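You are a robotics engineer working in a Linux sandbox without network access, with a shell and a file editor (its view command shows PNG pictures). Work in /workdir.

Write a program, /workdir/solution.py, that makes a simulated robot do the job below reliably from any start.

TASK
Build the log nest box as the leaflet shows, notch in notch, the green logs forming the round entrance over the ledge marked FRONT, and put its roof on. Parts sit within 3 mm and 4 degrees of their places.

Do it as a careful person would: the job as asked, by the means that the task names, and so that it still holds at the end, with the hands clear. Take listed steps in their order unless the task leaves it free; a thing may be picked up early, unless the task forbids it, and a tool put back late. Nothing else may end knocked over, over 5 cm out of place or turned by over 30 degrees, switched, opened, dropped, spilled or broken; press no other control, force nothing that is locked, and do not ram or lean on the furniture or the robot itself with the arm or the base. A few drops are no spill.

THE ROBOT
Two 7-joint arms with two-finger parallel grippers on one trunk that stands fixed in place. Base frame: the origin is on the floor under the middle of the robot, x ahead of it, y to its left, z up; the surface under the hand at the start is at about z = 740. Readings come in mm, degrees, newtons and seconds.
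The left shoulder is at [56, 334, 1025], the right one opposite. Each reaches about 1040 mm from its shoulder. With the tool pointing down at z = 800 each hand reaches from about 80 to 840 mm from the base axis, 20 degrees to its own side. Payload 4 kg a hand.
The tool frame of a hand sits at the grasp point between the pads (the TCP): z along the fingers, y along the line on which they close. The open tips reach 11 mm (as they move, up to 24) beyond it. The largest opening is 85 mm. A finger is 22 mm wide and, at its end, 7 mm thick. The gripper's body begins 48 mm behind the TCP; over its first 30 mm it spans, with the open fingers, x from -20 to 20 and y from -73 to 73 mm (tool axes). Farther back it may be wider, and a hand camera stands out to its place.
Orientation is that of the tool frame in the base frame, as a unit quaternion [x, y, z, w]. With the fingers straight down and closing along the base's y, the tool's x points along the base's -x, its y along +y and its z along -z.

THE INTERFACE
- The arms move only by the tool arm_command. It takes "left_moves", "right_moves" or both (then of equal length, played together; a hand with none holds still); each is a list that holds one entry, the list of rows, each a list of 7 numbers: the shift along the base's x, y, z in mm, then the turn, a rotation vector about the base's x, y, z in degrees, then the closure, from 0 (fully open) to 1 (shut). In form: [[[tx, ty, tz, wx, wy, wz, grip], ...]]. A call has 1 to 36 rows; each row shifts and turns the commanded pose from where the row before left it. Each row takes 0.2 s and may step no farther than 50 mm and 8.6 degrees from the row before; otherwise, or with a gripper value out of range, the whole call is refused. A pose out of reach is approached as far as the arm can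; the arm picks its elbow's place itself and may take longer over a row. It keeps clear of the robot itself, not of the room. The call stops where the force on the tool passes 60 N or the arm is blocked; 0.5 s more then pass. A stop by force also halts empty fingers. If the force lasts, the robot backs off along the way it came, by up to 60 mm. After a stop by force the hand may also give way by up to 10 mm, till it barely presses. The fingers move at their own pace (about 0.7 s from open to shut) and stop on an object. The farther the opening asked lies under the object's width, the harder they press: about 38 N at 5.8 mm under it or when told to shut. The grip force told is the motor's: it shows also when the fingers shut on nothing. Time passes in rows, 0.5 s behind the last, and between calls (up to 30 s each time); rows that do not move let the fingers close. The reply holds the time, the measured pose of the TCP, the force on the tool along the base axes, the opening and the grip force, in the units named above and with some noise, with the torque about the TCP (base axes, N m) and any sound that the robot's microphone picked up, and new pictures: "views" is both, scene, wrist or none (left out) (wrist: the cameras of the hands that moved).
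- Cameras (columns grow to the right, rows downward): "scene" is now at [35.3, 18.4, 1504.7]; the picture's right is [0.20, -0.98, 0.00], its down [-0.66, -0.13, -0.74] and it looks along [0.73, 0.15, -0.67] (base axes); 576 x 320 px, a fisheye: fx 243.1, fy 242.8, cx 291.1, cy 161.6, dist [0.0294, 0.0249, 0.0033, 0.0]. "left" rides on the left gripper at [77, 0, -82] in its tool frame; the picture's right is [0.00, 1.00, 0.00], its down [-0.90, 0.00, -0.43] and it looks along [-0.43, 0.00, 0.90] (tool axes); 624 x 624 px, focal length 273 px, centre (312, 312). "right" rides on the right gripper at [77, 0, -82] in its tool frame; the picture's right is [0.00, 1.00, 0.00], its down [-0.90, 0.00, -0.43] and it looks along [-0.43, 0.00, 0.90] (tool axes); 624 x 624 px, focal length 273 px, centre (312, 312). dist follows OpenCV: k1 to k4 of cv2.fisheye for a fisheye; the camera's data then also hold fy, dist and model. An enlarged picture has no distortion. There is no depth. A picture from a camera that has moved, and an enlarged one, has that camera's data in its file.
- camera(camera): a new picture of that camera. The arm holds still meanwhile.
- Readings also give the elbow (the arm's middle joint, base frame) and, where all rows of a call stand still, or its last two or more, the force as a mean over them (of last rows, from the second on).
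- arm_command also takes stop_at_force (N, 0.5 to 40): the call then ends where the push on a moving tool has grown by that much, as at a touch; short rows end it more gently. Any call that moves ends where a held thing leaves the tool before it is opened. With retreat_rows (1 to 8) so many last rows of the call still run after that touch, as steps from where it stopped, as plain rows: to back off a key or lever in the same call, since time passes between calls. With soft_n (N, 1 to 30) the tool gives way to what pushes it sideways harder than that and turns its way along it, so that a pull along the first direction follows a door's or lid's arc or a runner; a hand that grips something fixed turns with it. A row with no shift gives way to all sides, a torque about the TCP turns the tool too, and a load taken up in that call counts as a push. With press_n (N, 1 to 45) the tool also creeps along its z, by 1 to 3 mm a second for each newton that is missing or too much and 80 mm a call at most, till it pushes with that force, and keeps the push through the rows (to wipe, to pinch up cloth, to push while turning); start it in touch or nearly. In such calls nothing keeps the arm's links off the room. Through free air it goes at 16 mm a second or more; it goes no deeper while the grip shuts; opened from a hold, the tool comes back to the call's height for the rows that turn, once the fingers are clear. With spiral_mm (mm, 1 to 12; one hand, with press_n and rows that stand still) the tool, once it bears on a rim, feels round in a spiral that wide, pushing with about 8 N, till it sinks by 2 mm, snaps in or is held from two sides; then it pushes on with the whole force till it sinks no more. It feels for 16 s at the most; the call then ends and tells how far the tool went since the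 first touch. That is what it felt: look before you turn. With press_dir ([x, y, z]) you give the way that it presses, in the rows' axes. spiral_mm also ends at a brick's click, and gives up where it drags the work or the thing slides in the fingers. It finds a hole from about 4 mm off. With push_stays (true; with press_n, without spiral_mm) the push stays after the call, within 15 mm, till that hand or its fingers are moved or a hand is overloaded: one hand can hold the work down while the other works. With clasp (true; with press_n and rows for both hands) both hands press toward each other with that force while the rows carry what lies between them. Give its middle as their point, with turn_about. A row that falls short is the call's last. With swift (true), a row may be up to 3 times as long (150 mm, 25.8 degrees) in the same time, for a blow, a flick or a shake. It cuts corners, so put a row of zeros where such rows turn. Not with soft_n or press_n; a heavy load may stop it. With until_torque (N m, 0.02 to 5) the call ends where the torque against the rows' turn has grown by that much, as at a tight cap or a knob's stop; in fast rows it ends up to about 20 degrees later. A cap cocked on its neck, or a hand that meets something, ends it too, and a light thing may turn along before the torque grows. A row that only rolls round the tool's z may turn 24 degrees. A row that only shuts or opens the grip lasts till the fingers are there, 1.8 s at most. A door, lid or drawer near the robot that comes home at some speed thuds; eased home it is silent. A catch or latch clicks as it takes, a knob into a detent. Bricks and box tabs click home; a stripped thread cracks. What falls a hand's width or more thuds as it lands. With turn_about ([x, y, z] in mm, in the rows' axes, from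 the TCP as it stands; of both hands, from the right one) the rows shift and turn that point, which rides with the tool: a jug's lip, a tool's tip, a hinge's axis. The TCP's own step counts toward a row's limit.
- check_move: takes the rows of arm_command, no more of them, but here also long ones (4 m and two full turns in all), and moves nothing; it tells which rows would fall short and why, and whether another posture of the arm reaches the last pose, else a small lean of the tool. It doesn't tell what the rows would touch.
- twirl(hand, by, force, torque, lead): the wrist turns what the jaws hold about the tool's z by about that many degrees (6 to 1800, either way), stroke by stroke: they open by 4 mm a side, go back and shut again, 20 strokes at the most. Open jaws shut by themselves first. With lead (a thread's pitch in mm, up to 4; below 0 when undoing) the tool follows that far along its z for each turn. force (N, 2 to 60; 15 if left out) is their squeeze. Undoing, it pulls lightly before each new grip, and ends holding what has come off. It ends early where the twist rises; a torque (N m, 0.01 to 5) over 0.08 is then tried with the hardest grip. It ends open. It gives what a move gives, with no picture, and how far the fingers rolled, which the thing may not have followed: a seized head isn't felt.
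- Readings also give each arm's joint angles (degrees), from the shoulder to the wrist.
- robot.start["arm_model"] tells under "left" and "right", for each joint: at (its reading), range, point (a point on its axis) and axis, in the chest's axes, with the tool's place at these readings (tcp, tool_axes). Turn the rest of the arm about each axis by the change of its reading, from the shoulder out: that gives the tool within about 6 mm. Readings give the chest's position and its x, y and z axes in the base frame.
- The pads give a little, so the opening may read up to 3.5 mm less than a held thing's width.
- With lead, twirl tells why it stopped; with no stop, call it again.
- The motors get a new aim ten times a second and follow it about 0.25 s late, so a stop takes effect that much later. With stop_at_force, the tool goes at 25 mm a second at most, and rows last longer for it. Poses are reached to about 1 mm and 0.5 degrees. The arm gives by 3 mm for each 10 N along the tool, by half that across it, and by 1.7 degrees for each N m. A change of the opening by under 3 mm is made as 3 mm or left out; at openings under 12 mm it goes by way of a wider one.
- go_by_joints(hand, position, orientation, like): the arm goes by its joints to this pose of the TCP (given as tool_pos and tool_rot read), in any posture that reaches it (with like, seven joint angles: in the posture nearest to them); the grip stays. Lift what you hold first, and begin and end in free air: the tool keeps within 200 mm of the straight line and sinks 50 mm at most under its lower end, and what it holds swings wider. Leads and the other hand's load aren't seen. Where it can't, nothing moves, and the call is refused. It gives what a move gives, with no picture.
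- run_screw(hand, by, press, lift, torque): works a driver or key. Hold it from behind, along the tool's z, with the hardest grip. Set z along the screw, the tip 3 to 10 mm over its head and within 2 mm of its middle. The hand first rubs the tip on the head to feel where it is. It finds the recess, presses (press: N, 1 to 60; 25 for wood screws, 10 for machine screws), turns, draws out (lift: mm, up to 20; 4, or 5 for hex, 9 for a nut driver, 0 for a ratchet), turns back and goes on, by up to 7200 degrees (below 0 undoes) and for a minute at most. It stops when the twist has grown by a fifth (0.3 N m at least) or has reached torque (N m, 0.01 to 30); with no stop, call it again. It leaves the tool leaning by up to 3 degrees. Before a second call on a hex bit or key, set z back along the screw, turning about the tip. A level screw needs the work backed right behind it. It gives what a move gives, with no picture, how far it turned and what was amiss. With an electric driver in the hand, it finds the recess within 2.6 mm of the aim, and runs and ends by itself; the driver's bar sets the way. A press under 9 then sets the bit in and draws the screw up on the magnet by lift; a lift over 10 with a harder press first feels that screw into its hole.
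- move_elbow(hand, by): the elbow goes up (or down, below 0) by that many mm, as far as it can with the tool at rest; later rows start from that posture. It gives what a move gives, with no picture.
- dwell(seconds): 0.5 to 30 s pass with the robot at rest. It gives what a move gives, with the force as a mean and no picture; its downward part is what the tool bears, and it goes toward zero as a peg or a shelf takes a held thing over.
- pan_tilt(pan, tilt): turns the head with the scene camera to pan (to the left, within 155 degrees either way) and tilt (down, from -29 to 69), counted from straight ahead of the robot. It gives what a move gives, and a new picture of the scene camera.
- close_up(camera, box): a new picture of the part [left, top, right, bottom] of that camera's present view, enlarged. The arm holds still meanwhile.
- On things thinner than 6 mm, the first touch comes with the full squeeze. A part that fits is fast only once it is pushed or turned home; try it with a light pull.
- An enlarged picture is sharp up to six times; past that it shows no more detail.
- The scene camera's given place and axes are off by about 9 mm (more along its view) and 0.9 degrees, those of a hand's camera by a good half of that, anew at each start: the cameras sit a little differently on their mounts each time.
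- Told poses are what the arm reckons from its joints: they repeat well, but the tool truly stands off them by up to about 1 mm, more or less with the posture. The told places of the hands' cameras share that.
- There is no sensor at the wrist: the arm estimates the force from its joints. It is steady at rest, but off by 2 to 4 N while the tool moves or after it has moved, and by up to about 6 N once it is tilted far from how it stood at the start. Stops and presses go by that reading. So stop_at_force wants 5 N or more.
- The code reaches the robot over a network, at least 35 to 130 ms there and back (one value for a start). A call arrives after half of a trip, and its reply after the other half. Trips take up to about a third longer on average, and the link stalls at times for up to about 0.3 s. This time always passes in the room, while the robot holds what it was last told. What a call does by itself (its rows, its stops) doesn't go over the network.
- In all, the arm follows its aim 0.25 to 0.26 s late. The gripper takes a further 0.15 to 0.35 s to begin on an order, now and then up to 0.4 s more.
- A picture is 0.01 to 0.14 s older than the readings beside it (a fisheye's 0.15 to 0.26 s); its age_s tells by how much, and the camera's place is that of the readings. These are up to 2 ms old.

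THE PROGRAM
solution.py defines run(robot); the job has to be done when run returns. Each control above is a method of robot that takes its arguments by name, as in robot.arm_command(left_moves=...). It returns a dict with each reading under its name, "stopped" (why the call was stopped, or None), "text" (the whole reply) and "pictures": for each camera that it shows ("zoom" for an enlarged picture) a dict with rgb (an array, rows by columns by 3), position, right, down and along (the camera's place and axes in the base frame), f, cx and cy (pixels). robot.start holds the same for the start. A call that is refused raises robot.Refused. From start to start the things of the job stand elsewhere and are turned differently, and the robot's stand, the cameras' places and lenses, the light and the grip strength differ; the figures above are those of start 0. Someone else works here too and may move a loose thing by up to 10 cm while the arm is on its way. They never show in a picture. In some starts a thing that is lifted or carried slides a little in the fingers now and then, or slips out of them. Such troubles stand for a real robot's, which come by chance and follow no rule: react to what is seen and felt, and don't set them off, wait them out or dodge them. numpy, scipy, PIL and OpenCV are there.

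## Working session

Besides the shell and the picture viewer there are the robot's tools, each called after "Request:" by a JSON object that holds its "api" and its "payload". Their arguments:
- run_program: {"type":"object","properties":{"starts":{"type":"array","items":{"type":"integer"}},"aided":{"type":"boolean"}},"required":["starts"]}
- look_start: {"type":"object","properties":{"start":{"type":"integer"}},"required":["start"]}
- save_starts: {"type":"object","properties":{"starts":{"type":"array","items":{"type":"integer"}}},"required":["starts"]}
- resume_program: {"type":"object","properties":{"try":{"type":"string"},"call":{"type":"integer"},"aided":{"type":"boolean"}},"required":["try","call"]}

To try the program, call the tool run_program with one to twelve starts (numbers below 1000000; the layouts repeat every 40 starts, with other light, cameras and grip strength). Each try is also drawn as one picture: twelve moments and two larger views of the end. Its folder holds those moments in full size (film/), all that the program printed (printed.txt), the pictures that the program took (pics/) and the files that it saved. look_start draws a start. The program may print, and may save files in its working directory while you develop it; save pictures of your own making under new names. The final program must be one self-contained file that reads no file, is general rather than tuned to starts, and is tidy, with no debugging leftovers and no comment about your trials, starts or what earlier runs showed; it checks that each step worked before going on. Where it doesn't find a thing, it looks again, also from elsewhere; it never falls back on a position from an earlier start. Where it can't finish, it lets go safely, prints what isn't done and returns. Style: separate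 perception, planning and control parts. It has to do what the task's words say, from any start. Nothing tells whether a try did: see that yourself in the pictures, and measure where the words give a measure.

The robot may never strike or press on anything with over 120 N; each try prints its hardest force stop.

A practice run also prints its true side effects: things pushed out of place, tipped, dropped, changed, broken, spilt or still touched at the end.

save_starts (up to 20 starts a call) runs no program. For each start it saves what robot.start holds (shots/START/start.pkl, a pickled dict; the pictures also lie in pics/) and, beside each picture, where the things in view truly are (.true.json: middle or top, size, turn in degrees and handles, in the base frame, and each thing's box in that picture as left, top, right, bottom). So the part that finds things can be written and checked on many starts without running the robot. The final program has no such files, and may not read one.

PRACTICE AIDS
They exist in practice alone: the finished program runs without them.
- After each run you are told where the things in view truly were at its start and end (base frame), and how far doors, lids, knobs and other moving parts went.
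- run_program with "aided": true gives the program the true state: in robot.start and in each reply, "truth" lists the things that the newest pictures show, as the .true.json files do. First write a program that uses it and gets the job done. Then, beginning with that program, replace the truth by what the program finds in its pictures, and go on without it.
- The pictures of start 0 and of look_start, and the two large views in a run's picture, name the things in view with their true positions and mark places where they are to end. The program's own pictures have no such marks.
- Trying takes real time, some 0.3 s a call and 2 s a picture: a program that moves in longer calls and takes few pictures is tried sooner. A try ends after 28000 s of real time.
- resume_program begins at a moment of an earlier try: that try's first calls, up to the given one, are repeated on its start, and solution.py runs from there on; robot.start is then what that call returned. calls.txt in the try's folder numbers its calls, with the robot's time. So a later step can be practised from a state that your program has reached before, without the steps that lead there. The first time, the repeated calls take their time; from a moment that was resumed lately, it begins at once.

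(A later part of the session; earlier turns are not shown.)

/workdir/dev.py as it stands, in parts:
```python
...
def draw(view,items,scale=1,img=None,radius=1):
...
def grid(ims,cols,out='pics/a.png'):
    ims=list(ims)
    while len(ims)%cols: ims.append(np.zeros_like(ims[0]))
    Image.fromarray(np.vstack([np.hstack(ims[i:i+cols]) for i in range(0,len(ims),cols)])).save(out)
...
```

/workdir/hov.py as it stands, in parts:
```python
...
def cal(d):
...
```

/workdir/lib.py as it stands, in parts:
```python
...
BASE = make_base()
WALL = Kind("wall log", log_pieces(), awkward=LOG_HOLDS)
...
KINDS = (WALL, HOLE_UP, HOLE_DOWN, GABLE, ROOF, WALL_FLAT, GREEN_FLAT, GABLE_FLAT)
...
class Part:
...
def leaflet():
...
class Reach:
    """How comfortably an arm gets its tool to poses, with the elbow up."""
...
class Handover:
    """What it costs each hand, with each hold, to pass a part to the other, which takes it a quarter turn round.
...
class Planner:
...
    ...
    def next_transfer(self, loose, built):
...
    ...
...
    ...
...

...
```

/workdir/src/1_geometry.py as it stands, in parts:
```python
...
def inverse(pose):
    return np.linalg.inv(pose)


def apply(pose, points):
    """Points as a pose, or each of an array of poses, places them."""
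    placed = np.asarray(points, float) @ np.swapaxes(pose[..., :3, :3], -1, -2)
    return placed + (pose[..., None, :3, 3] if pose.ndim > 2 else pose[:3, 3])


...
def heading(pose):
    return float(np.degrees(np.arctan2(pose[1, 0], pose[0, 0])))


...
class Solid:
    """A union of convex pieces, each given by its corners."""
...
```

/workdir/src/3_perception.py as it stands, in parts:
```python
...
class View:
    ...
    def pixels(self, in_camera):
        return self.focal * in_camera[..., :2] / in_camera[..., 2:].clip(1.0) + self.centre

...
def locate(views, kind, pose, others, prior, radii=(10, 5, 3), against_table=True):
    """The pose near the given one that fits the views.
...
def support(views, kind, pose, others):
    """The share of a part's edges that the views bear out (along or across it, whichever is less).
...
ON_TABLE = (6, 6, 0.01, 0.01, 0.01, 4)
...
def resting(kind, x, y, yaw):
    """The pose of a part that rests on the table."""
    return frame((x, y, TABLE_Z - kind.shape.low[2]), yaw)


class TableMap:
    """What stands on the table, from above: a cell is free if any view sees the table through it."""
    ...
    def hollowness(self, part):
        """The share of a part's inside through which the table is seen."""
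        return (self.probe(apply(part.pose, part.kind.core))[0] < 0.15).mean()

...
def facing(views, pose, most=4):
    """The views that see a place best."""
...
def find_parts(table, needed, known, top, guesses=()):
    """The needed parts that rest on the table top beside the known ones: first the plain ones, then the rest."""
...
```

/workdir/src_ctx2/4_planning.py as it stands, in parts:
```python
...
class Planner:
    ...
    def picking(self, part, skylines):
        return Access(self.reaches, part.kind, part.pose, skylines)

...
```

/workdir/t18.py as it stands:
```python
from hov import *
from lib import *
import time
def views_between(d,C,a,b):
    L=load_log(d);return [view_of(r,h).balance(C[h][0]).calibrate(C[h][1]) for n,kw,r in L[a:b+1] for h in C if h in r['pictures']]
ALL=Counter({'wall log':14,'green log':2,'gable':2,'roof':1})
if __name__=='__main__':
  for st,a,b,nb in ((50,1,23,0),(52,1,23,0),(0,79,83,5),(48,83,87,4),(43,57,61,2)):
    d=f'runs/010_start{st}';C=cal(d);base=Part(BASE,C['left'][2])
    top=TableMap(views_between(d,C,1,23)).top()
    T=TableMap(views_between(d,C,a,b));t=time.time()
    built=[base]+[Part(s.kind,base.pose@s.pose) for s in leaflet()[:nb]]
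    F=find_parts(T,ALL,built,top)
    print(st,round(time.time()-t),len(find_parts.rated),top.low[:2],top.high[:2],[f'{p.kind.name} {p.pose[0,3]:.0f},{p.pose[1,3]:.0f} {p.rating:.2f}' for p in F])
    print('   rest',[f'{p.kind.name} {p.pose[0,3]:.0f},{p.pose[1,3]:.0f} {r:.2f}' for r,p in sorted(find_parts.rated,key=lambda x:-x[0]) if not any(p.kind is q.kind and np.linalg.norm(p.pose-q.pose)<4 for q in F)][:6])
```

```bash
                    self.costs[giver, hold] = costs[hold].min()
                    self.ways[giver, hold] = meeting, Part(turned, meeting @ stance), costs[hold].argmin()


@dataclass
class Transfer:
    """One pick and place: of a part, by a hand, to a slot, to the other hand or else to a spot on the table."""
    part: Part
    hand: str
    hold: np.ndarray                    # the tool's pose in the part's frame
    opening: float
    goal: np.ndarray                    # the part's pose at the end
    slot: Slot | None = None
    onward: "Transfer | None" = None    # the other hand's share


class Planner:
    """Chooses which part goes where next, and how."""

    def __init__(self, reaches, base, top):
        self.hands, self.reaches = list(reaches), list(reaches.values())
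        self.base, self.top, self.slots = base, top, leaflet()
        self.finished = [base] + [Part(slot.kind, base.pose @ slot.pose) for slot in self.slots]
        self.after_step = {slot.step: Skyline(self.finished[:index + 2], 5.0)
                           for index, slot in enumerate(self.slots[:-1])}
        self.after_step[self.slots[-1].step] = self.after_step[self.slots[-2].step]
        self.placing = {}
        for count, slot in enumerate(self.slots, 2):
            access = Access(self.reaches, slot.kind, base.pose @ slot.pose, [Skyline(self.finished[:count], 1.0)], LEANS)
            access.costs[:, holds(slot.kind)[1] >= AWKWARD_COST] = np.inf
            self.placing[slot] = access
        self.loose, self.built, self.picking = [], [], {}

    def next_transfer(self, loose, built):
        """The next pick and place: fallen parts are stood up first, then the first empty slot is filled."""
        self.loose, self.built = loose, built
        present = Skyline(built + loose, 1.0)
        self.picking = {part: Access(self.reaches, part.kind, part.pose, [present]) for part in loose}
        slots = self.slots[len(built) - 1:]
        needed, there = Counter(slot.kind for slot in slots), Counter(part.kind for part in loose)
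        for part in loose:
            if there[part.kind] > needed[part.kind]:
                turns = [turn for turn in part.kind.turns if (needed - there)[turn[0]]] or part.kind.turns
                if transfer := self.turning(part, turns) or self.unblocking(part):
                    return transfer
        return self.building(slots)

    def transfer(self, part, hand, hold, tool, **ending):
        """The transfer that takes a loose part and brings the tool to a pose."""
        taking, opening = self.picking[part].grip(hand, hold)
        on_part = inverse(part.pose) @ taking
        return Transfer(part, self.hands[hand], on_part, opening, tool @ inverse(on_part), **ending)

    def placement(self, part, placing, slot=None):
        costs = self.picking[part].costs + placing.costs
        if np.isinf(costs).all():
            return None
        return self.transfer(part, *cheapest(costs), placing.grip(*cheapest(costs))[0], slot=slot)

    def building(self, slots):
        """A transfer toward filling the first slot, unless a part has to be got out of the growing box's way."""
        @functools.cache
        def later(part, step):
            if step > 2 and distance(part.pose, self.base.pose) > 340:
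                return later(part, 2)
            return Access(self.reaches, part.kind, part.pose, [self.after_step[step]])

        costs = np.full((len(self.loose), len(slots)), 1e4)
        for (i, part), (j, slot) in itertools.product(enumerate(self.loose), enumerate(slots)):
            if part.kind is slot.kind:
                picks, places = (later(part, slot.step) if j else self.picking[part]).costs, self.placing[slot].costs
                relayed = RELAY_COST + places.min() + min(picks.min(), RELAY_COST if j else 1e3)
                crowding = np.exp(-distance(part.pose, self.base.pose) / 300)
                costs[i, j] = min((picks + places).min(), relayed, 1e3) + 0.1 * j * crowding
        pairs = {slots[j]: self.loose[i] for i, j in zip(*linear_sum_assignment(costs)) if costs[i, j] < 1e4}
        for slot, part in pairs.items():
            if slot is not slots[0] and later(part, slots[0].step).costs.min() >= AWKWARD_COST:
                if rescue := self.relay(part, self.placing[slot].costs):
                    return rescue
        if slots[0] not in pairs:
            return None
        part, placing = pairs[slots[0]], self.placing[slots[0]]
        picks = self.picking[part].costs
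        if (picks + placing.costs).min() >= RELAY_COST + picks.min() + placing.costs.min():
            if relay := self.relay(part, placing.costs):
                return relay
        return self.placement(part, placing, slots[0]) or self.unblocking(part)

    def turning(self, part, turns):
        """A transfer toward giving a part a quarter turn about its length, from hand to hand."""
        handover = Handover(self.reaches, part.kind, turns, self.meeting_place(part))
        costs = self.picking[part].costs + handover.costs
        if np.isinf(costs).all():
            return self.relay(part, handover.costs)
        giver, hold = cheapest(costs)
        meeting, turned, taking = handover.ways[giver, hold]
        arriving = np.full((2, len(holds(turned.kind)[0])), np.inf)
        arriving[1 - giver, taking] = 0
        spot = self.best_spot(turned, arriving, 0, part)
        if spot is None:
            return None
        on_part = holds(turned.kind)[0][taking]
        onward = Transfer(turned, self.hands[1 - giver], on_part, min(turned.kind.width + 26, 85),
                          spot.grip(1 - giver, taking)[0] @ inverse(on_part))
        return self.transfer(part, giver, hold, meeting @ holds(part.kind)[0][hold], onward=onward)

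    def meeting_place(self, part):
        """The point at which two slanted hands meet most easily, as low as the other parts allow."""
        tools = [frame(roll=-45 * reach.side) @ tool_at((0, 0, 20), 0, 15) for reach in self.reaches]
        room = np.concatenate([apply(tool, hand_skin(50)) for tool in tools] + [ROOM_ROUND_PART])
        places = np.array([frame((self.base.pose[0, 3] + x, y, TABLE_Z))
                           for x in range(-150, 31, 30) for y in range(-390, 391, 30)])
        heights = -Skyline(self.built + self.others(part), 2 * BERTH).headroom(places, room)
        places[:, 2, 3] += heights
        costs = sum(reach.strain(places @ tool) for reach, tool in zip(self.reaches, tools)) + heights / 25
        return places[costs.argmin(), :3, 3]

    def unblocking(self, part):
        """A transfer that takes away a neighbour which keeps the fingers from a part."""
        def gap(other):
            return other.kind.bulk.distance(apply(inverse(other.pose) @ part.pose, part.kind.skin)).min()

        if np.isinf(self.picking[part].costs).all():
            for other in sorted(self.others(part), key=gap):
                if gap(other) < 0.7 * other.kind.shape.high[2] + 8 and (relay := self.relay(other, 0)):
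                    return relay
        return None

    def others(self, part):
        return [other for other in self.loose if other is not part]

    def relay(self, part, onward):
        """A transfer to a free spot from which the part can go on at the onward costs, if there is one."""
        spot = self.best_spot(part, self.picking[part].costs, onward, part)
        return spot and self.placement(part, spot)

    def best_spot(self, part, arriving, onward, leaving):
        """The access to the free spot that is cheapest to come to and to go on from, once a loose part has left."""
        def cost(access):
            return (arriving + access.costs).min() + (access.costs + onward).min()

        def rough_cost(spot):
            return cost(Access(self.reaches, part.kind, spot, [])) + distance(spot, part.pose) / 300

        if np.isinf(arriving).all():
            return None
        others = self.others(leaving)
        skylines = [Skyline(self.finished[:-1] + others, 3.0)]
        spots = sorted(self.free_spots(part.kind, others), key=rough_cost)[:40]
        best = min((Access(self.reaches, part.kind, spot, skylines) for spot in spots), key=cost, default=None)
        return best if best and np.isfinite(cost(best)) else None

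    def free_spots(self, kind, others):
        """Poses on the table at which a part would have room all round, even beside the finished box."""
        skyline = Skyline(self.finished + others, 24.0)
        grid = itertools.product(np.arange(-240, BEHIND, 30), np.arange(-570, 571, 30),
                                 range(-90, 90 if kind.two_way else 270, 30))
        spots = np.array([resting(kind, *apply(self.base.pose, (x, y, 0))[:2], yaw) for x, y, yaw in grid])
        corners = apply(spots, kind.bulk.pieces[0])
        spots = spots[(self.top.distance(corners).max(axis=1) < -25)
                      & (corners[..., 0].max(axis=1) < self.base.pose[0, 3] + BEHIND)]
        return [spot for spot in spots if skyline.headroom(spot, kind.skin) > -24.5]
''')
sub('4_planning.py','''

def tool_at(''','''ROOM_ROUND_PART = Solid([box((-85, 85), (-45, 45), (-35, 35))]).surfaces(8.0)[0]


def tool_at(''')
sub('1_geometry.py','def heading(','''def distance(a, b):
    """How far two poses lie apart, seen from above."""
    return float(np.linalg.norm(a[:2, 3] - b[:2, 3]))


def heading(''')

# ---- control
sub('5_control.py','''            self.commanded = shifted(self.commanded, 0.6 * drift)''','''            self.commanded = shifted(self.commanded, drift * (0.6 if np.abs(drift).max() < 3 else 1))''')
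between('5_control.py','    def bear_down','    def grip','''    def bear_down(self):
        """Presses down with a light push; gives the view from there."""
        view = self.send([[0.0] * 6 + [self.closure]] * 8, True, press_n=14.0, press_dir=[0, 0, -1])
        self.commanded = self.pose
        return view

    def rise(self, by, **options):
        return self.move(self.reach.eased(raised(self.commanded, by)), speed=14, **options)

''')
t=open('src/5_control.py').read().rstrip()+'''


class Grasp:
    """A part in a hand; it follows how the part slides in the fingers."""

    SAG = 12.0      # how far the part may hang lower than is known, on the way

    def __init__(self, arm, kind, hold, view):
        self.arm, self.kind, self.hold = arm, kind, hold
        self.first_hold, self.first_view = hold, view
        self.firm = True

    def load(self):
        """Points of the space that the part may take up, in the tool frame."""
        down = self.arm.commanded[:3, :3].T @ (0, 0, -self.SAG)
        skin = apply(inverse(self.hold), self.kind.skin)
        return np.concatenate([skin, skin + down])

    def check(self, view):
        moved = slide(self.first_view, view, self.kind, self.first_view.tool @ inverse(self.first_hold))
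        self.firm = moved is not None and moved[2, 3] > -11
        if moved is not None:
            self.hold = inverse(moved) @ self.first_hold

    def height_over(self, goal):
        return self.arm.pose[2, 3] - (goal @ self.hold)[2, 3]

    def let_down(self, goal):
        """Lowers the part onto a pose by feel; gives how high above the pose it comes to bear."""
        arm, tool = self.arm, goal @ self.hold
        touched = arm.feel_to(raised(tool, arm.commanded[2, 3] - tool[2, 3]), raised(tool, -1.5))
        trace("  set", touched, deviation(goal, arm.pose @ inverse(self.hold)), arm.force)  # dev
        if touched or self.height_over(goal) > 1.5:
            self.check(arm.bear_down())
            trace("  borne", deviation(goal, arm.pose @ inverse(self.hold)), arm.force)  # dev
        return self.height_over(goal)

    def seat(self, goal):
        """Lets the part into its notches, trying a little to each side if it bears on a rim."""
        for along, across in ((0, 0), (0, 1.5), (0, -1.5), (2.5, 0), (-2.5, 0), (4.5, 0), (-4.5, 0)):
            height = self.let_down(goal @ frame((along, across, 0)))
            if height < 2.5:
                return True
            self.arm.rise(20)
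            if height > self.kind.drop_in + 6 or not self.firm:
                break
        return False
'''
open('src/5_control.py','w').write(t+'\n\n')
sub('1_geometry.py','def distance(a, b):','''def deviation(nominal, pose):
    """The shift and turn of a pose from a nominal one, in the nominal one's axes."""
    return step_between(np.eye(4), inverse(nominal) @ pose)


def distance(a, b):''')
E
cat > src/6_job.py <<'E'
# ======================================================================================
# The job
# ======================================================================================

OVER_ALL = TABLE_Z + 105    # an empty hand travels above the tallest loose part
LIFT = 46.0                 # a part is lifted clear of the loose logs before it is carried


class GiveUp(Exception):
    """The job can't be finished."""


def trace(*words):  # dev
    pass  # dev
def show(parts):  # dev
    return "; ".join(f"{p.kind.name} {p.pose[:3, 3].round()} {deviation(frame(p.pose[:3, 3], heading(p.pose)), p.pose)[3:5].round()} {heading(p.pose):.0f} r{getattr(p, 'rating', 0):.2f}" for p in parts)  # dev
for _kind, _name in zip(KINDS, "wall up down gable roof WALLFLAT GREENFLAT GABLEFLAT".split()):  # dev
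    _kind.name = _name  # dev


class Builder:
    """Builds the box; it keeps what is known of the loose parts and of the box so far."""

    def __init__(self, robot):
        self.arms = {hand: Arm(robot, hand) for hand in ("left", "right")}
        self.slots = leaflet()
        self.loose, self.built = [], []
        self.bases = {}         # the base's pose as each arm reckons it
        self.working = None     # the arm that is out over the table
        self.planner = None

    def empty_slots(self):
        return self.slots[len(self.built[1:]):]

    def missing(self):
        return still_needed([slot.kind for slot in self.empty_slots()], self.loose)

    def back_limit(self):
        return self.built[0].pose[0, 3] + BEHIND

    # ---- getting about

    def park(self, arm):
        rest = tool_at((450, arm.reach.side * 420, TABLE_Z + 290))
        arm.move(*self.way(arm, rest) if self.built else [rest])
        if self.working is arm:
            self.working = None

    def take_turn(self, arm):
        if self.working not in (None, arm):
            self.park(self.working)
        self.working = arm

    def way(self, arm, goal, grasp=None, floor=OVER_ALL):
        """Poses that lead to the goal clear of everything known."""
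        points = hand_skin(45)
        if grasp:
            points, floor = np.concatenate([hand_skin(grasp.kind.width), grasp.load()]), TABLE_Z + LIFT - grasp.SAG
        skyline = Skyline(self.built + self.loose, BERTH)
        return route(arm.reach, arm.commanded, goal, points, skyline, self.back_limit(), floor)

    def travel(self, arm, goal, grasp=None, floor=OVER_ALL, **options):
        """Goes to the goal, with the other arm out of the way; gives the view from there."""
        self.take_turn(arm)
        return arm.move(*self.way(arm, goal, grasp, floor), look=True, **options)

    # ---- finding things

    def get_bearings(self):
        """Finds the base, calibrates the hand cameras on it and finds the parts."""
        for arm in self.arms.values():
            self.park(arm)
        views = []
        for hand, arm in self.arms.items():
            wide, base = self.look_for_base(arm)
            self.built = [Part(BASE, base)]
            poses = viewing_poses(arm.reach, base[:3, 3], TABLE_Z + 150, base[0, 3] + BEHIND / 2)
            close = [self.travel(arm, pose) for pose in poses]
            arm.mount_error, base = calibrate(close + facing(wide, base, 2), base)
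            self.bases[hand] = frame((*base[:2, 3], TABLE_Z), heading(base))
            views += [view.calibrate(arm.mount_error) for view in wide + close]
            trace(hand, arm.mount_error, base[:3, 3], heading(base))  # dev
        self.built = [Part(BASE, self.bases["left"])]
        table = TableMap(views)
        self.planner = Planner({hand: arm.reach for hand, arm in self.arms.items()}, self.built[0], table.top())
        self.loose = find_parts(table, self.missing(), self.built, self.planner.top)
        trace("start missing", [kind.name for kind in self.missing()])  # dev

    def look_for_base(self, arm):
        """An arm's views of its side of the table, and the base's pose in them."""
        self.take_turn(arm)
        views = []
        for round_ in range(3):
            wide = [arm.move(pose, look=True) for pose in survey_poses(arm.reach, round_)]
            if not views:
                arm.tint = np.median([view.table_tint() for view in wide], axis=0)
                wide = [view.balance(arm.tint) for view in wide]
            views += wide
            if (base := find_base(views)) is not None:
                return views, base
        raise GiveUp("the base was not found")

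    def neighbours(self, part):
        return [other for other in self.built + self.loose if other is not part and distance(other.pose, part.pose) < 260]

    def confirm(self, part, view):
        """Refines a loose part's pose; tells whether the view shows it there."""
        others = self.neighbours(part)
        pose = locate([view], part.kind, part.pose, others, ON_TABLE)
        rating = support([view], part.kind, pose, others) or 0.0
        trace("  look", rating, deviation(part.pose, pose)[[0, 1, 5]])  # dev
        if rating > 0.42:
            part.pose = pose
        return rating > 0.42

    def in_slot(self, hand, views):
        """How well the views bear out that the first empty slot is filled."""
        slot = self.empty_slots()[0]
        nominal = self.bases[hand] @ slot.pose
        pose = locate(views, slot.kind, nominal, self.built, IN_BOX, (4, 3), against_table=False)
        rating = support(views, slot.kind, pose, self.built) or 0.0
        trace("  check", deviation(nominal, pose), rating)  # dev
        return rating

    def note_filled(self):
        self.built.append(self.planner.finished[len(self.built)])

    def take_stock(self, views, doubted):
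        """Finds the doubted loose parts anew, and the missing ones."""
        self.loose = [part for part in self.loose if part not in doubted]
        found = find_parts(TableMap(views), self.missing(), self.built + self.loose, self.planner.top, doubted)
        self.loose += found
        trace("found", show([p for p in found if not any(p.kind is q.kind and distance(p.pose, q.pose) < 3 for q in doubted)]), "missing", [kind.name for kind in self.missing()])  # dev

    def look_round(self, place):
        """Looks at a place from several sides, for what has changed there."""
        height = max(part.pose[2, 3] + 80 for part in self.built + self.loose if distance(part.pose, place) < 260
                     or part.kind is BASE).clip(TABLE_Z + 170)
        point = (*place[:2, 3], TABLE_Z + 20)
        poses = {arm: viewing_poses(arm.reach, point, height, self.back_limit()) for arm in self.arms.values()}
        arm = max(poses, key=lambda arm: 200 * len(poses[arm]) + arm.reach.side * place[1, 3])
        views = [self.travel(arm, pose) for pose in poses[arm]]
        if views and distance(place, self.built[0].pose) < 150 and self.empty_slots()[0].kind in self.missing():
            if self.in_slot(arm.hand, views) > 0.6:
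                self.note_filled()
        self.take_stock(views, [part for part in self.loose if views and distance(part.pose, place) < 130])

    def survey(self, arm, round_):
        """Looks over an arm's side of the table, for parts that have moved or are missing."""
        def near(view, part):
            return distance(view.camera, part.pose) < 200

        views = [self.travel(arm, pose) for pose in survey_poses(arm.reach, round_)]
        self.take_stock(views, [part for part in self.loose
                                if sum(near(view, part) for view in facing(views, part.pose)) > 1])

    def search(self, place):
        """Looks round a place and then farther, until nothing is missing."""
        self.look_round(place)
        arms = sorted(self.arms.values(), key=lambda arm: -arm.reach.side * place[1, 3])
        for round_, arm in itertools.product(range(2), arms):
            if self.missing():
                self.survey(arm, round_)

    # ---- handling parts

    def approach(self, transfer):
        """Brings the open hand over a part; tells whether the part is where it was thought to be."""
        arm, part = self.arms[transfer.hand], transfer.part
        planned, skin = part.pose, hand_skin(transfer.opening)
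        low = hovering(planned @ transfer.hold, skin, Skyline(self.built + self.loose, BERTH))
        high = arm.reach.eased(raised(low, max(OVER_ALL - apply(low, skin)[:, 2].min(), 0)))
        for goal, floor in ((high, OVER_ALL), (low, TABLE_Z)):
            if not self.confirm(part, self.travel(arm, goal, floor=floor, opening=transfer.opening)):
                self.loose.remove(part)
                self.search(planned)
                return False
            if np.abs(deviation(planned, part.pose)).max() > 5:
                return False
        return True

    def pick(self, transfer):
        """Takes the part that the hand is over and lifts it; gives the grasp, or None if it has none."""
        arm, part = self.arms[transfer.hand], transfer.part
        tool = part.pose @ transfer.hold
        above = raised(tool, arm.commanded[2, 3] - tool[2, 3])
        if not arm.feel_to(above, tool):
            view, meant = arm.grip(0, look=True), Part(part.kind, part.pose)
            trace("  grip", arm.opening, deviation(tool, arm.pose), arm.force)  # dev
            if (abs(arm.opening - part.kind.width) < 2.5 and self.confirm(part, view)
                    and abs(deviation(meant.pose, part.pose)[0]) < 3):
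                along, _, up = (inverse(meant.pose) @ arm.pose)[:3, 3] - transfer.hold[:3, 3]
                self.loose.remove(part)
                grasp = Grasp(arm, part.kind, frame((along, 0, up)) @ transfer.hold, view)
                arm.rise(LIFT)
                return grasp
            arm.grip(min(max(transfer.opening, arm.opening + 8), 85))
        trace("NO GRIP")  # dev
        arm.move(above, speed=15)
        self.search(part.pose)
        return None

    def carry(self, grasp, goal):
        """Brings a held part over a pose, and sees how it sits in the fingers."""
        hover = hovering(goal @ grasp.hold, grasp.load(), Skyline(self.built + self.loose, BERTH))
        grasp.check(self.travel(grasp.arm, hover, grasp))

    def let_go(self, arm, opening):
        arm.grip(opening)
        return arm.rise(50, look=True)

    def set_down(self, grasp, goal, opening):
        """Leaves a held part on the table."""
        self.carry(grasp, goal)
        grasp.let_down(goal)
        self.let_go(grasp.arm, opening)
        self.loose.append(Part(grasp.kind, goal))
        if not grasp.firm:
            self.search(goal)

    def set_in(self, grasp, transfer):
        """Sets a held part in its slot; if it hangs badly or doesn't go in, it is put back."""
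        goal = self.bases[transfer.hand] @ inverse(self.built[0].pose) @ transfer.goal
        self.carry(grasp, goal)
        if not grasp.firm or not grasp.seat(goal):
            trace("PUT BACK")  # dev
            self.set_down(grasp, transfer.part.pose, transfer.opening)
        elif self.in_slot(transfer.hand, [self.let_go(grasp.arm, grasp.kind.openings[0])]) > 0.4:
            self.note_filled()
        else:
            trace("NOT SEEN IN SLOT")  # dev
            self.search(goal)

    def hand_over(self, grasp, transfer):
        """Passes a held part to the other hand, which sets it down with another face up."""
        giver, taker, onward = grasp.arm, self.arms[transfer.onward.hand], transfer.onward
        grasp.check(self.travel(giver, transfer.goal @ grasp.hold, grasp))
        if not grasp.firm:
            return self.set_down(grasp, transfer.part.pose, transfer.opening)
        pose = giver.pose @ inverse(grasp.hold) @ inverse(transfer.goal) @ onward.part.pose
        tool = pose @ onward.hold
        ready = tool @ frame((0, 0, -70))
        taker.move(*self.way(taker, ready @ frame((0, 0, -60)), floor=TABLE_Z), ready, opening=onward.opening)
        touched = taker.feel_to(tool)
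        view = None if touched else taker.grip(0, look=True)
        trace("HANDOVER", touched, taker.opening, deviation(tool, taker.pose), taker.force, giver.force, np.round(giver.joints), np.round(taker.joints))  # dev
        taken = not touched and abs(taker.opening - onward.part.kind.width) < 2.5
        leaver = giver if taken else taker
        leaver.grip(min(leaver.opening + 24, 85))
        leaver.move(leaver.commanded @ frame((0, 0, -130)), speed=20)
        self.park(leaver)
        if taken:
            self.working = taker
            self.set_down(Grasp(taker, onward.part.kind, onward.hold, view), onward.goal, onward.part.kind.openings[0])
        else:
            self.set_down(grasp, transfer.part.pose, transfer.opening)

    def carry_out(self, transfer):
        grasp = self.approach(transfer) and self.pick(transfer)
        if grasp and transfer.slot:
            self.set_in(grasp, transfer)
        elif grasp and transfer.onward:
            self.hand_over(grasp, transfer)
        elif grasp:
            self.set_down(grasp, transfer.goal, grasp.kind.openings[0])

    def after_drop(self):
        """Gets the empty hand clear and finds where the part has landed."""
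        arm = self.working
        place = arm.pose
        trace("DROPPED at", arm.pose[:3, 3])  # dev
        arm.rise(40)
        self.search(place)

    def fill_next_slot(self):
        slot = self.empty_slots()[0]
        for _ in range(14):
            transfer = self.planner.next_transfer(self.loose, self.built)
            if transfer is None:
                raise GiveUp("no part that fits is within reach")
            trace(transfer.slot.name if transfer.slot else "TURN" if transfer.onward else "relay", transfer.part.kind.name, transfer.hand, transfer.part.pose[:2, 3], self.arms[transfer.hand].reach.angles(transfer.part.pose @ transfer.hold), transfer.hold[:3, 3], transfer.opening, "" if transfer.slot else transfer.goal[:3, 3])  # dev
            try:
                self.carry_out(transfer)
            except Dropped:
                self.after_drop()
            if slot not in self.empty_slots():
                return
        raise GiveUp("a part could not be set in")

    def build(self):
        self.get_bearings()
        if self.missing():
            self.search(self.built[0].pose)
        while self.empty_slots():
            self.fill_next_slot()
        self.park(self.working)


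def run(robot):
    builder = Builder(robot)
    try:
        builder.build()
    except (GiveUp, Stopped) as reason:
        print("Not finished:", reason)


E
sh build.sh; cat > t20.py <<'E'
from t18 import *
NEED=[s.kind for s in leaflet()]
for st,a,b,nb in ((0,79,83,5),(48,83,87,4)):
    d=f'runs/010_start{st}';C=cal(d);base=Part(BASE,C['left'][2])
    T0=TableMap(views_between(d,C,1,23));top=T0.top();t=time.time()
    F0=find_parts(T0,NEED,[base],top);print(len(F0),time.time()-t)
    T=TableMap(views_between(d,C,a,b));t=time.time()
    built=[base]+[Part(s.kind,base.pose@s.pose) for s in leaflet()[:nb]]
    F=find_parts(T,NEED[nb:],built,top,F0);print(st,time.time()-t,show(F))
    L=load_log(d);start=L[0][2];P=Planner({h:Reach(start,h) for h in C},base,top);t=time.time()
    tr=P.next_transfer(F,built);print(time.time()-t,tr.part.kind.name,tr.hand,tr.hold[:3,3],tr.opening,tr.goal.round(2),tr.onward and (tr.onward.hold[:3,3],tr.onward.goal.round(2)))
    pickle.dump((start,base.pose,top.pieces,[(p.kind.name,p.pose) for p in F]),open(f'sit{st}.pkl','wb'))
E
python3 t20.py
```

```text
19 16.096110343933105
0 12.21148157119751 gable [ 542. -260.  756.] [0. 0.] 2 r0.88; wall [ 575. -204.  756.] [-0. -0.] -2 r0.85; gable [ 666. -420.  756.] [0. 0.] -49 r0.82; up [557. -47. 756.] [0. 0.] -12 r0.79; roof [ 790. -218.  740.] [ 0. -0.] 3 r0.78; WALLFLAT [ 573. -128.  750.] [0. 0.] 3 r0.85; down [ 546. -102.  756.] [ 0. -0.] 4 r0.72
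0.9477589130401611 WALLFLAT right [74.    0.   16.48] 48.0 [[ -0.    -1.    -0.   454.99]
 [  1.    -0.     0.   130.15]
 [ -0.     0.     1.   750.  ]
 [  0.     0.     0.     1.  ]] None
18 16.678221225738525
48 15.507741928100586 wall [518. 320. 756.] [-0. -0.] -5 r0.87; roof [ 741. -281.  740.] [ 0. -0.] 4 r0.84; wall [ 510. -269.  756.] [ 0. -0.] -1 r0.83; down [ 526. -212.  756.] [ 0. -0.] 11 r0.81; gable [ 487. -461.  756.] [-0.  0.] -83 r0.79; wall [525. 268. 756.] [-0. -0.] 0 r0.78; wall [ 536. -309.  756.] [0. 0.] 0 r0.77; up [ 521. -138.  756.] [0. 0.] 6 r0.77; gable [ 537. -348.  756.] [0. 0.] -0 r0.76; WALLFLAT [595. 145. 750.] [0. 0.] 11 r0.84
1.028731346130371 WALLFLAT right [-32.25  -0.    18.04] 48.0 [[  1.     0.     0.   695.08]
 [  0.     0.71  -0.71 300.  ]
 [  0.     0.71   0.71 835.  ]
 [  0.     0.     0.     1.  ]] (array([27.,  0., 15.]), array([[  1.  ,   0.  ,   0.  , 695.58],
       [  0.  ,   1.  ,   0.  , 359.84],
       [  0.  ,   0.  ,   1.  , 756.  ],
       [  0.  ,   0.  ,   0.  ,   1.  ]]))
```

```bash
cd /workdir && cat > t21.py <<'E'
from t18 import *
KN={k.name:k for k in KINDS}
def situation(st,nb):
    start,b,top,F=pickle.load(open(f'sit{st}.pkl','rb'));base=Part(BASE,b)
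    P=Planner({h:Reach(start,h) for h in ('left','right')},base,Solid(top))
    return P,[Part(KN[n],p) for n,p in F],P.finished[:nb+1]
if __name__=='__main__':
    P,F,built=situation(0,5);tr=P.next_transfer(F,built);part=tr.part
    pl=P.meeting_place(part);H=Handover(P.reaches,part.kind,part.kind.turns,pl);print(pl);print(H.costs);print(P.picking[part].costs)
    NEED=[s.kind for s in leaflet()]
    d=f'runs/010_start48';C=cal(d);base=Part(BASE,C['left'][2])
    T0=TableMap(views_between(d,C,1,23));F0=find_parts(T0,NEED,[base],T0.top());print(show(F0))
E
python3 t21.py
```

```text
[634.94 390.   803.  ]
[[ 5.09   inf   inf 10.92   inf   inf   inf   inf   inf 10.52 10.51  3.5    inf   inf   inf   inf  1.4   4.73  5.44  6.04   inf   inf   inf   inf  5.97  4.77   inf  7.12  4.75   inf]
 [  inf  7.26  6.02   inf   inf   inf   inf   inf   inf  1.3   4.8    inf   inf   inf   inf   inf   inf   inf  3.68  9.68   inf   inf   inf   inf  4.9    inf   inf   inf   inf 10.06]]
[[ inf  inf  inf  inf  inf  inf  inf  inf  inf  inf  inf  inf  inf  inf  inf  inf  inf  inf  inf  inf  inf  inf  inf  inf  inf  inf  inf  inf  inf  inf]
 [ inf  inf  inf  inf  inf  inf  inf  inf  inf  inf  inf  inf  inf  inf  inf  inf  inf  inf  inf  inf  inf  inf  inf  inf  inf  inf  inf 4.16  inf  inf]]
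gable [ 487. -461.  756.] [-0. -0.] -84 r0.90; wall [545. 443. 756.] [-0. -0.] 16 r0.85; wall [713. 357. 756.] [0. 0.] -2 r0.84; roof [ 741. -281.  740.] [ 0. -0.] 4 r0.84; wall [517. 320. 756.] [-0. -0.] -5 r0.84; wall [518. 378. 756.] [0. 0.] -1 r0.84; wall [539. 194. 756.] [ 0. -0.] -16 r0.82; wall [724. 314. 756.] [-0.  0.] -4 r0.81; wall [ 510. -269.  756.] [0. 0.] -1 r0.80; wall [525. 267. 756.] [-0. -0.] -0 r0.80; up [ 520. -138.  756.] [ 0. -0.] 6 r0.79; gable [ 537. -347.  756.] [0. 0.] -0 r0.78; wall [748. 419. 756.] [0. 0.] -3 r0.78; wall [ 537. -310.  756.] [0. 0.] 0 r0.76; wall [543. 125. 756.] [-0. -0.] 5 r0.76; wall [714. 268. 756.] [-0.  0.] 1 r0.75; down [ 525. -212.  756.] [ 0. -0.] 11 r0.72; wall [724. 124. 756.] [-0.  0.] 5 r0.67
```

```bash
cd /workdir && sed -n 1,40p runs/010_start48/trace.txt | cut -c1-110 | grep -v -E "hover|check|grip|set" ; cat > t22.py <<'E'
from t18 import *
d=f'runs/010_start48';C=cal(d);base=Part(BASE,C['left'][2])
V=views_between(d,C,1,23);T=TableMap(V);p=resting(WALL,721,195,-11)
vs=facing(V,p,4);q=locate(vs[:3],WALL,p,[],ON_TABLE,(8,5,3));print(q[:2,3],heading(q),[support([v],WALL,q,[]) for v in vs],T.hollowness(Part(WALL,q)),[v.name for v in vs])
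ims=[]
for v in vs:
    u=v.pixels(apply(inverse(v.camera),q[:3,3])).astype(int).clip(110,514);ims.append(draw(v,[(WALL.shape,q,[])],2,radius=.7)[2*u[1]-200:2*u[1]+200,2*u[0]-200:2*u[0]+200])
grid(ims,4)
E
python3 t22.py
```

```text
12 left [-2.1 -2.  -1.5  0.3  0.1  0.5] [665.1  -0.1 738.7] -0.08
23 right [ 3.6  2.3  1.1 -0.4  0.2  0.4] [666.    1.3 740.2] 0.03
23 found missing {}
23 step 2, back wall log right [724.1 123.8] [  4.6  30.  180. ] 36.0
24   look 0.75 [0.9 2.  0.3]
25   look 0.79 [ 0.1 -0.6 -0.1]
32 step 2, front wall log left [543.1 124.9] [  5.  10. 180.] 36.0
34   look 0.78 [-0.8  0.6 -0.1]
35   look 0.68 [-0.5  0.1 -0. ]
42 step 3, left wall log left [722.  195.8] [-11.1  10.  180. ] 36.0
43   look 0.7 [-0.3 -0.6  0.4]
44   look 0.68 [-0.5  0.1  0.1]
51 step 3, right wall log left [714.4 267.8] [  1.2  10.  180. ] 36.0
52   look 0.83 [ 0.3  0.4 -0. ]
53   look 0.03 [-2.3  0.1 -0.7]
58 found wall log [698. 208.] 1; missing {}
58 step 3, right wall log left [698.5 207.9] [  1.  10. 180.] 36.0
59   look 0.8 [ 0.6  0.9 -0.2]
60   look 0.62 [-0.8 -0.   0. ]
67 step 4, back wall log right [539.4 194. ] [-16.3  30.  180. ] 36.0
[722.03 195.77] -11.097234204156273 [np.float32(0.5381967), np.float32(0.21055163), np.float32(0.5818585), np.float32(0.56140983)] 0.0 ['007_left.png', '013_left.png', '027_right.png', '009_left.png']
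```

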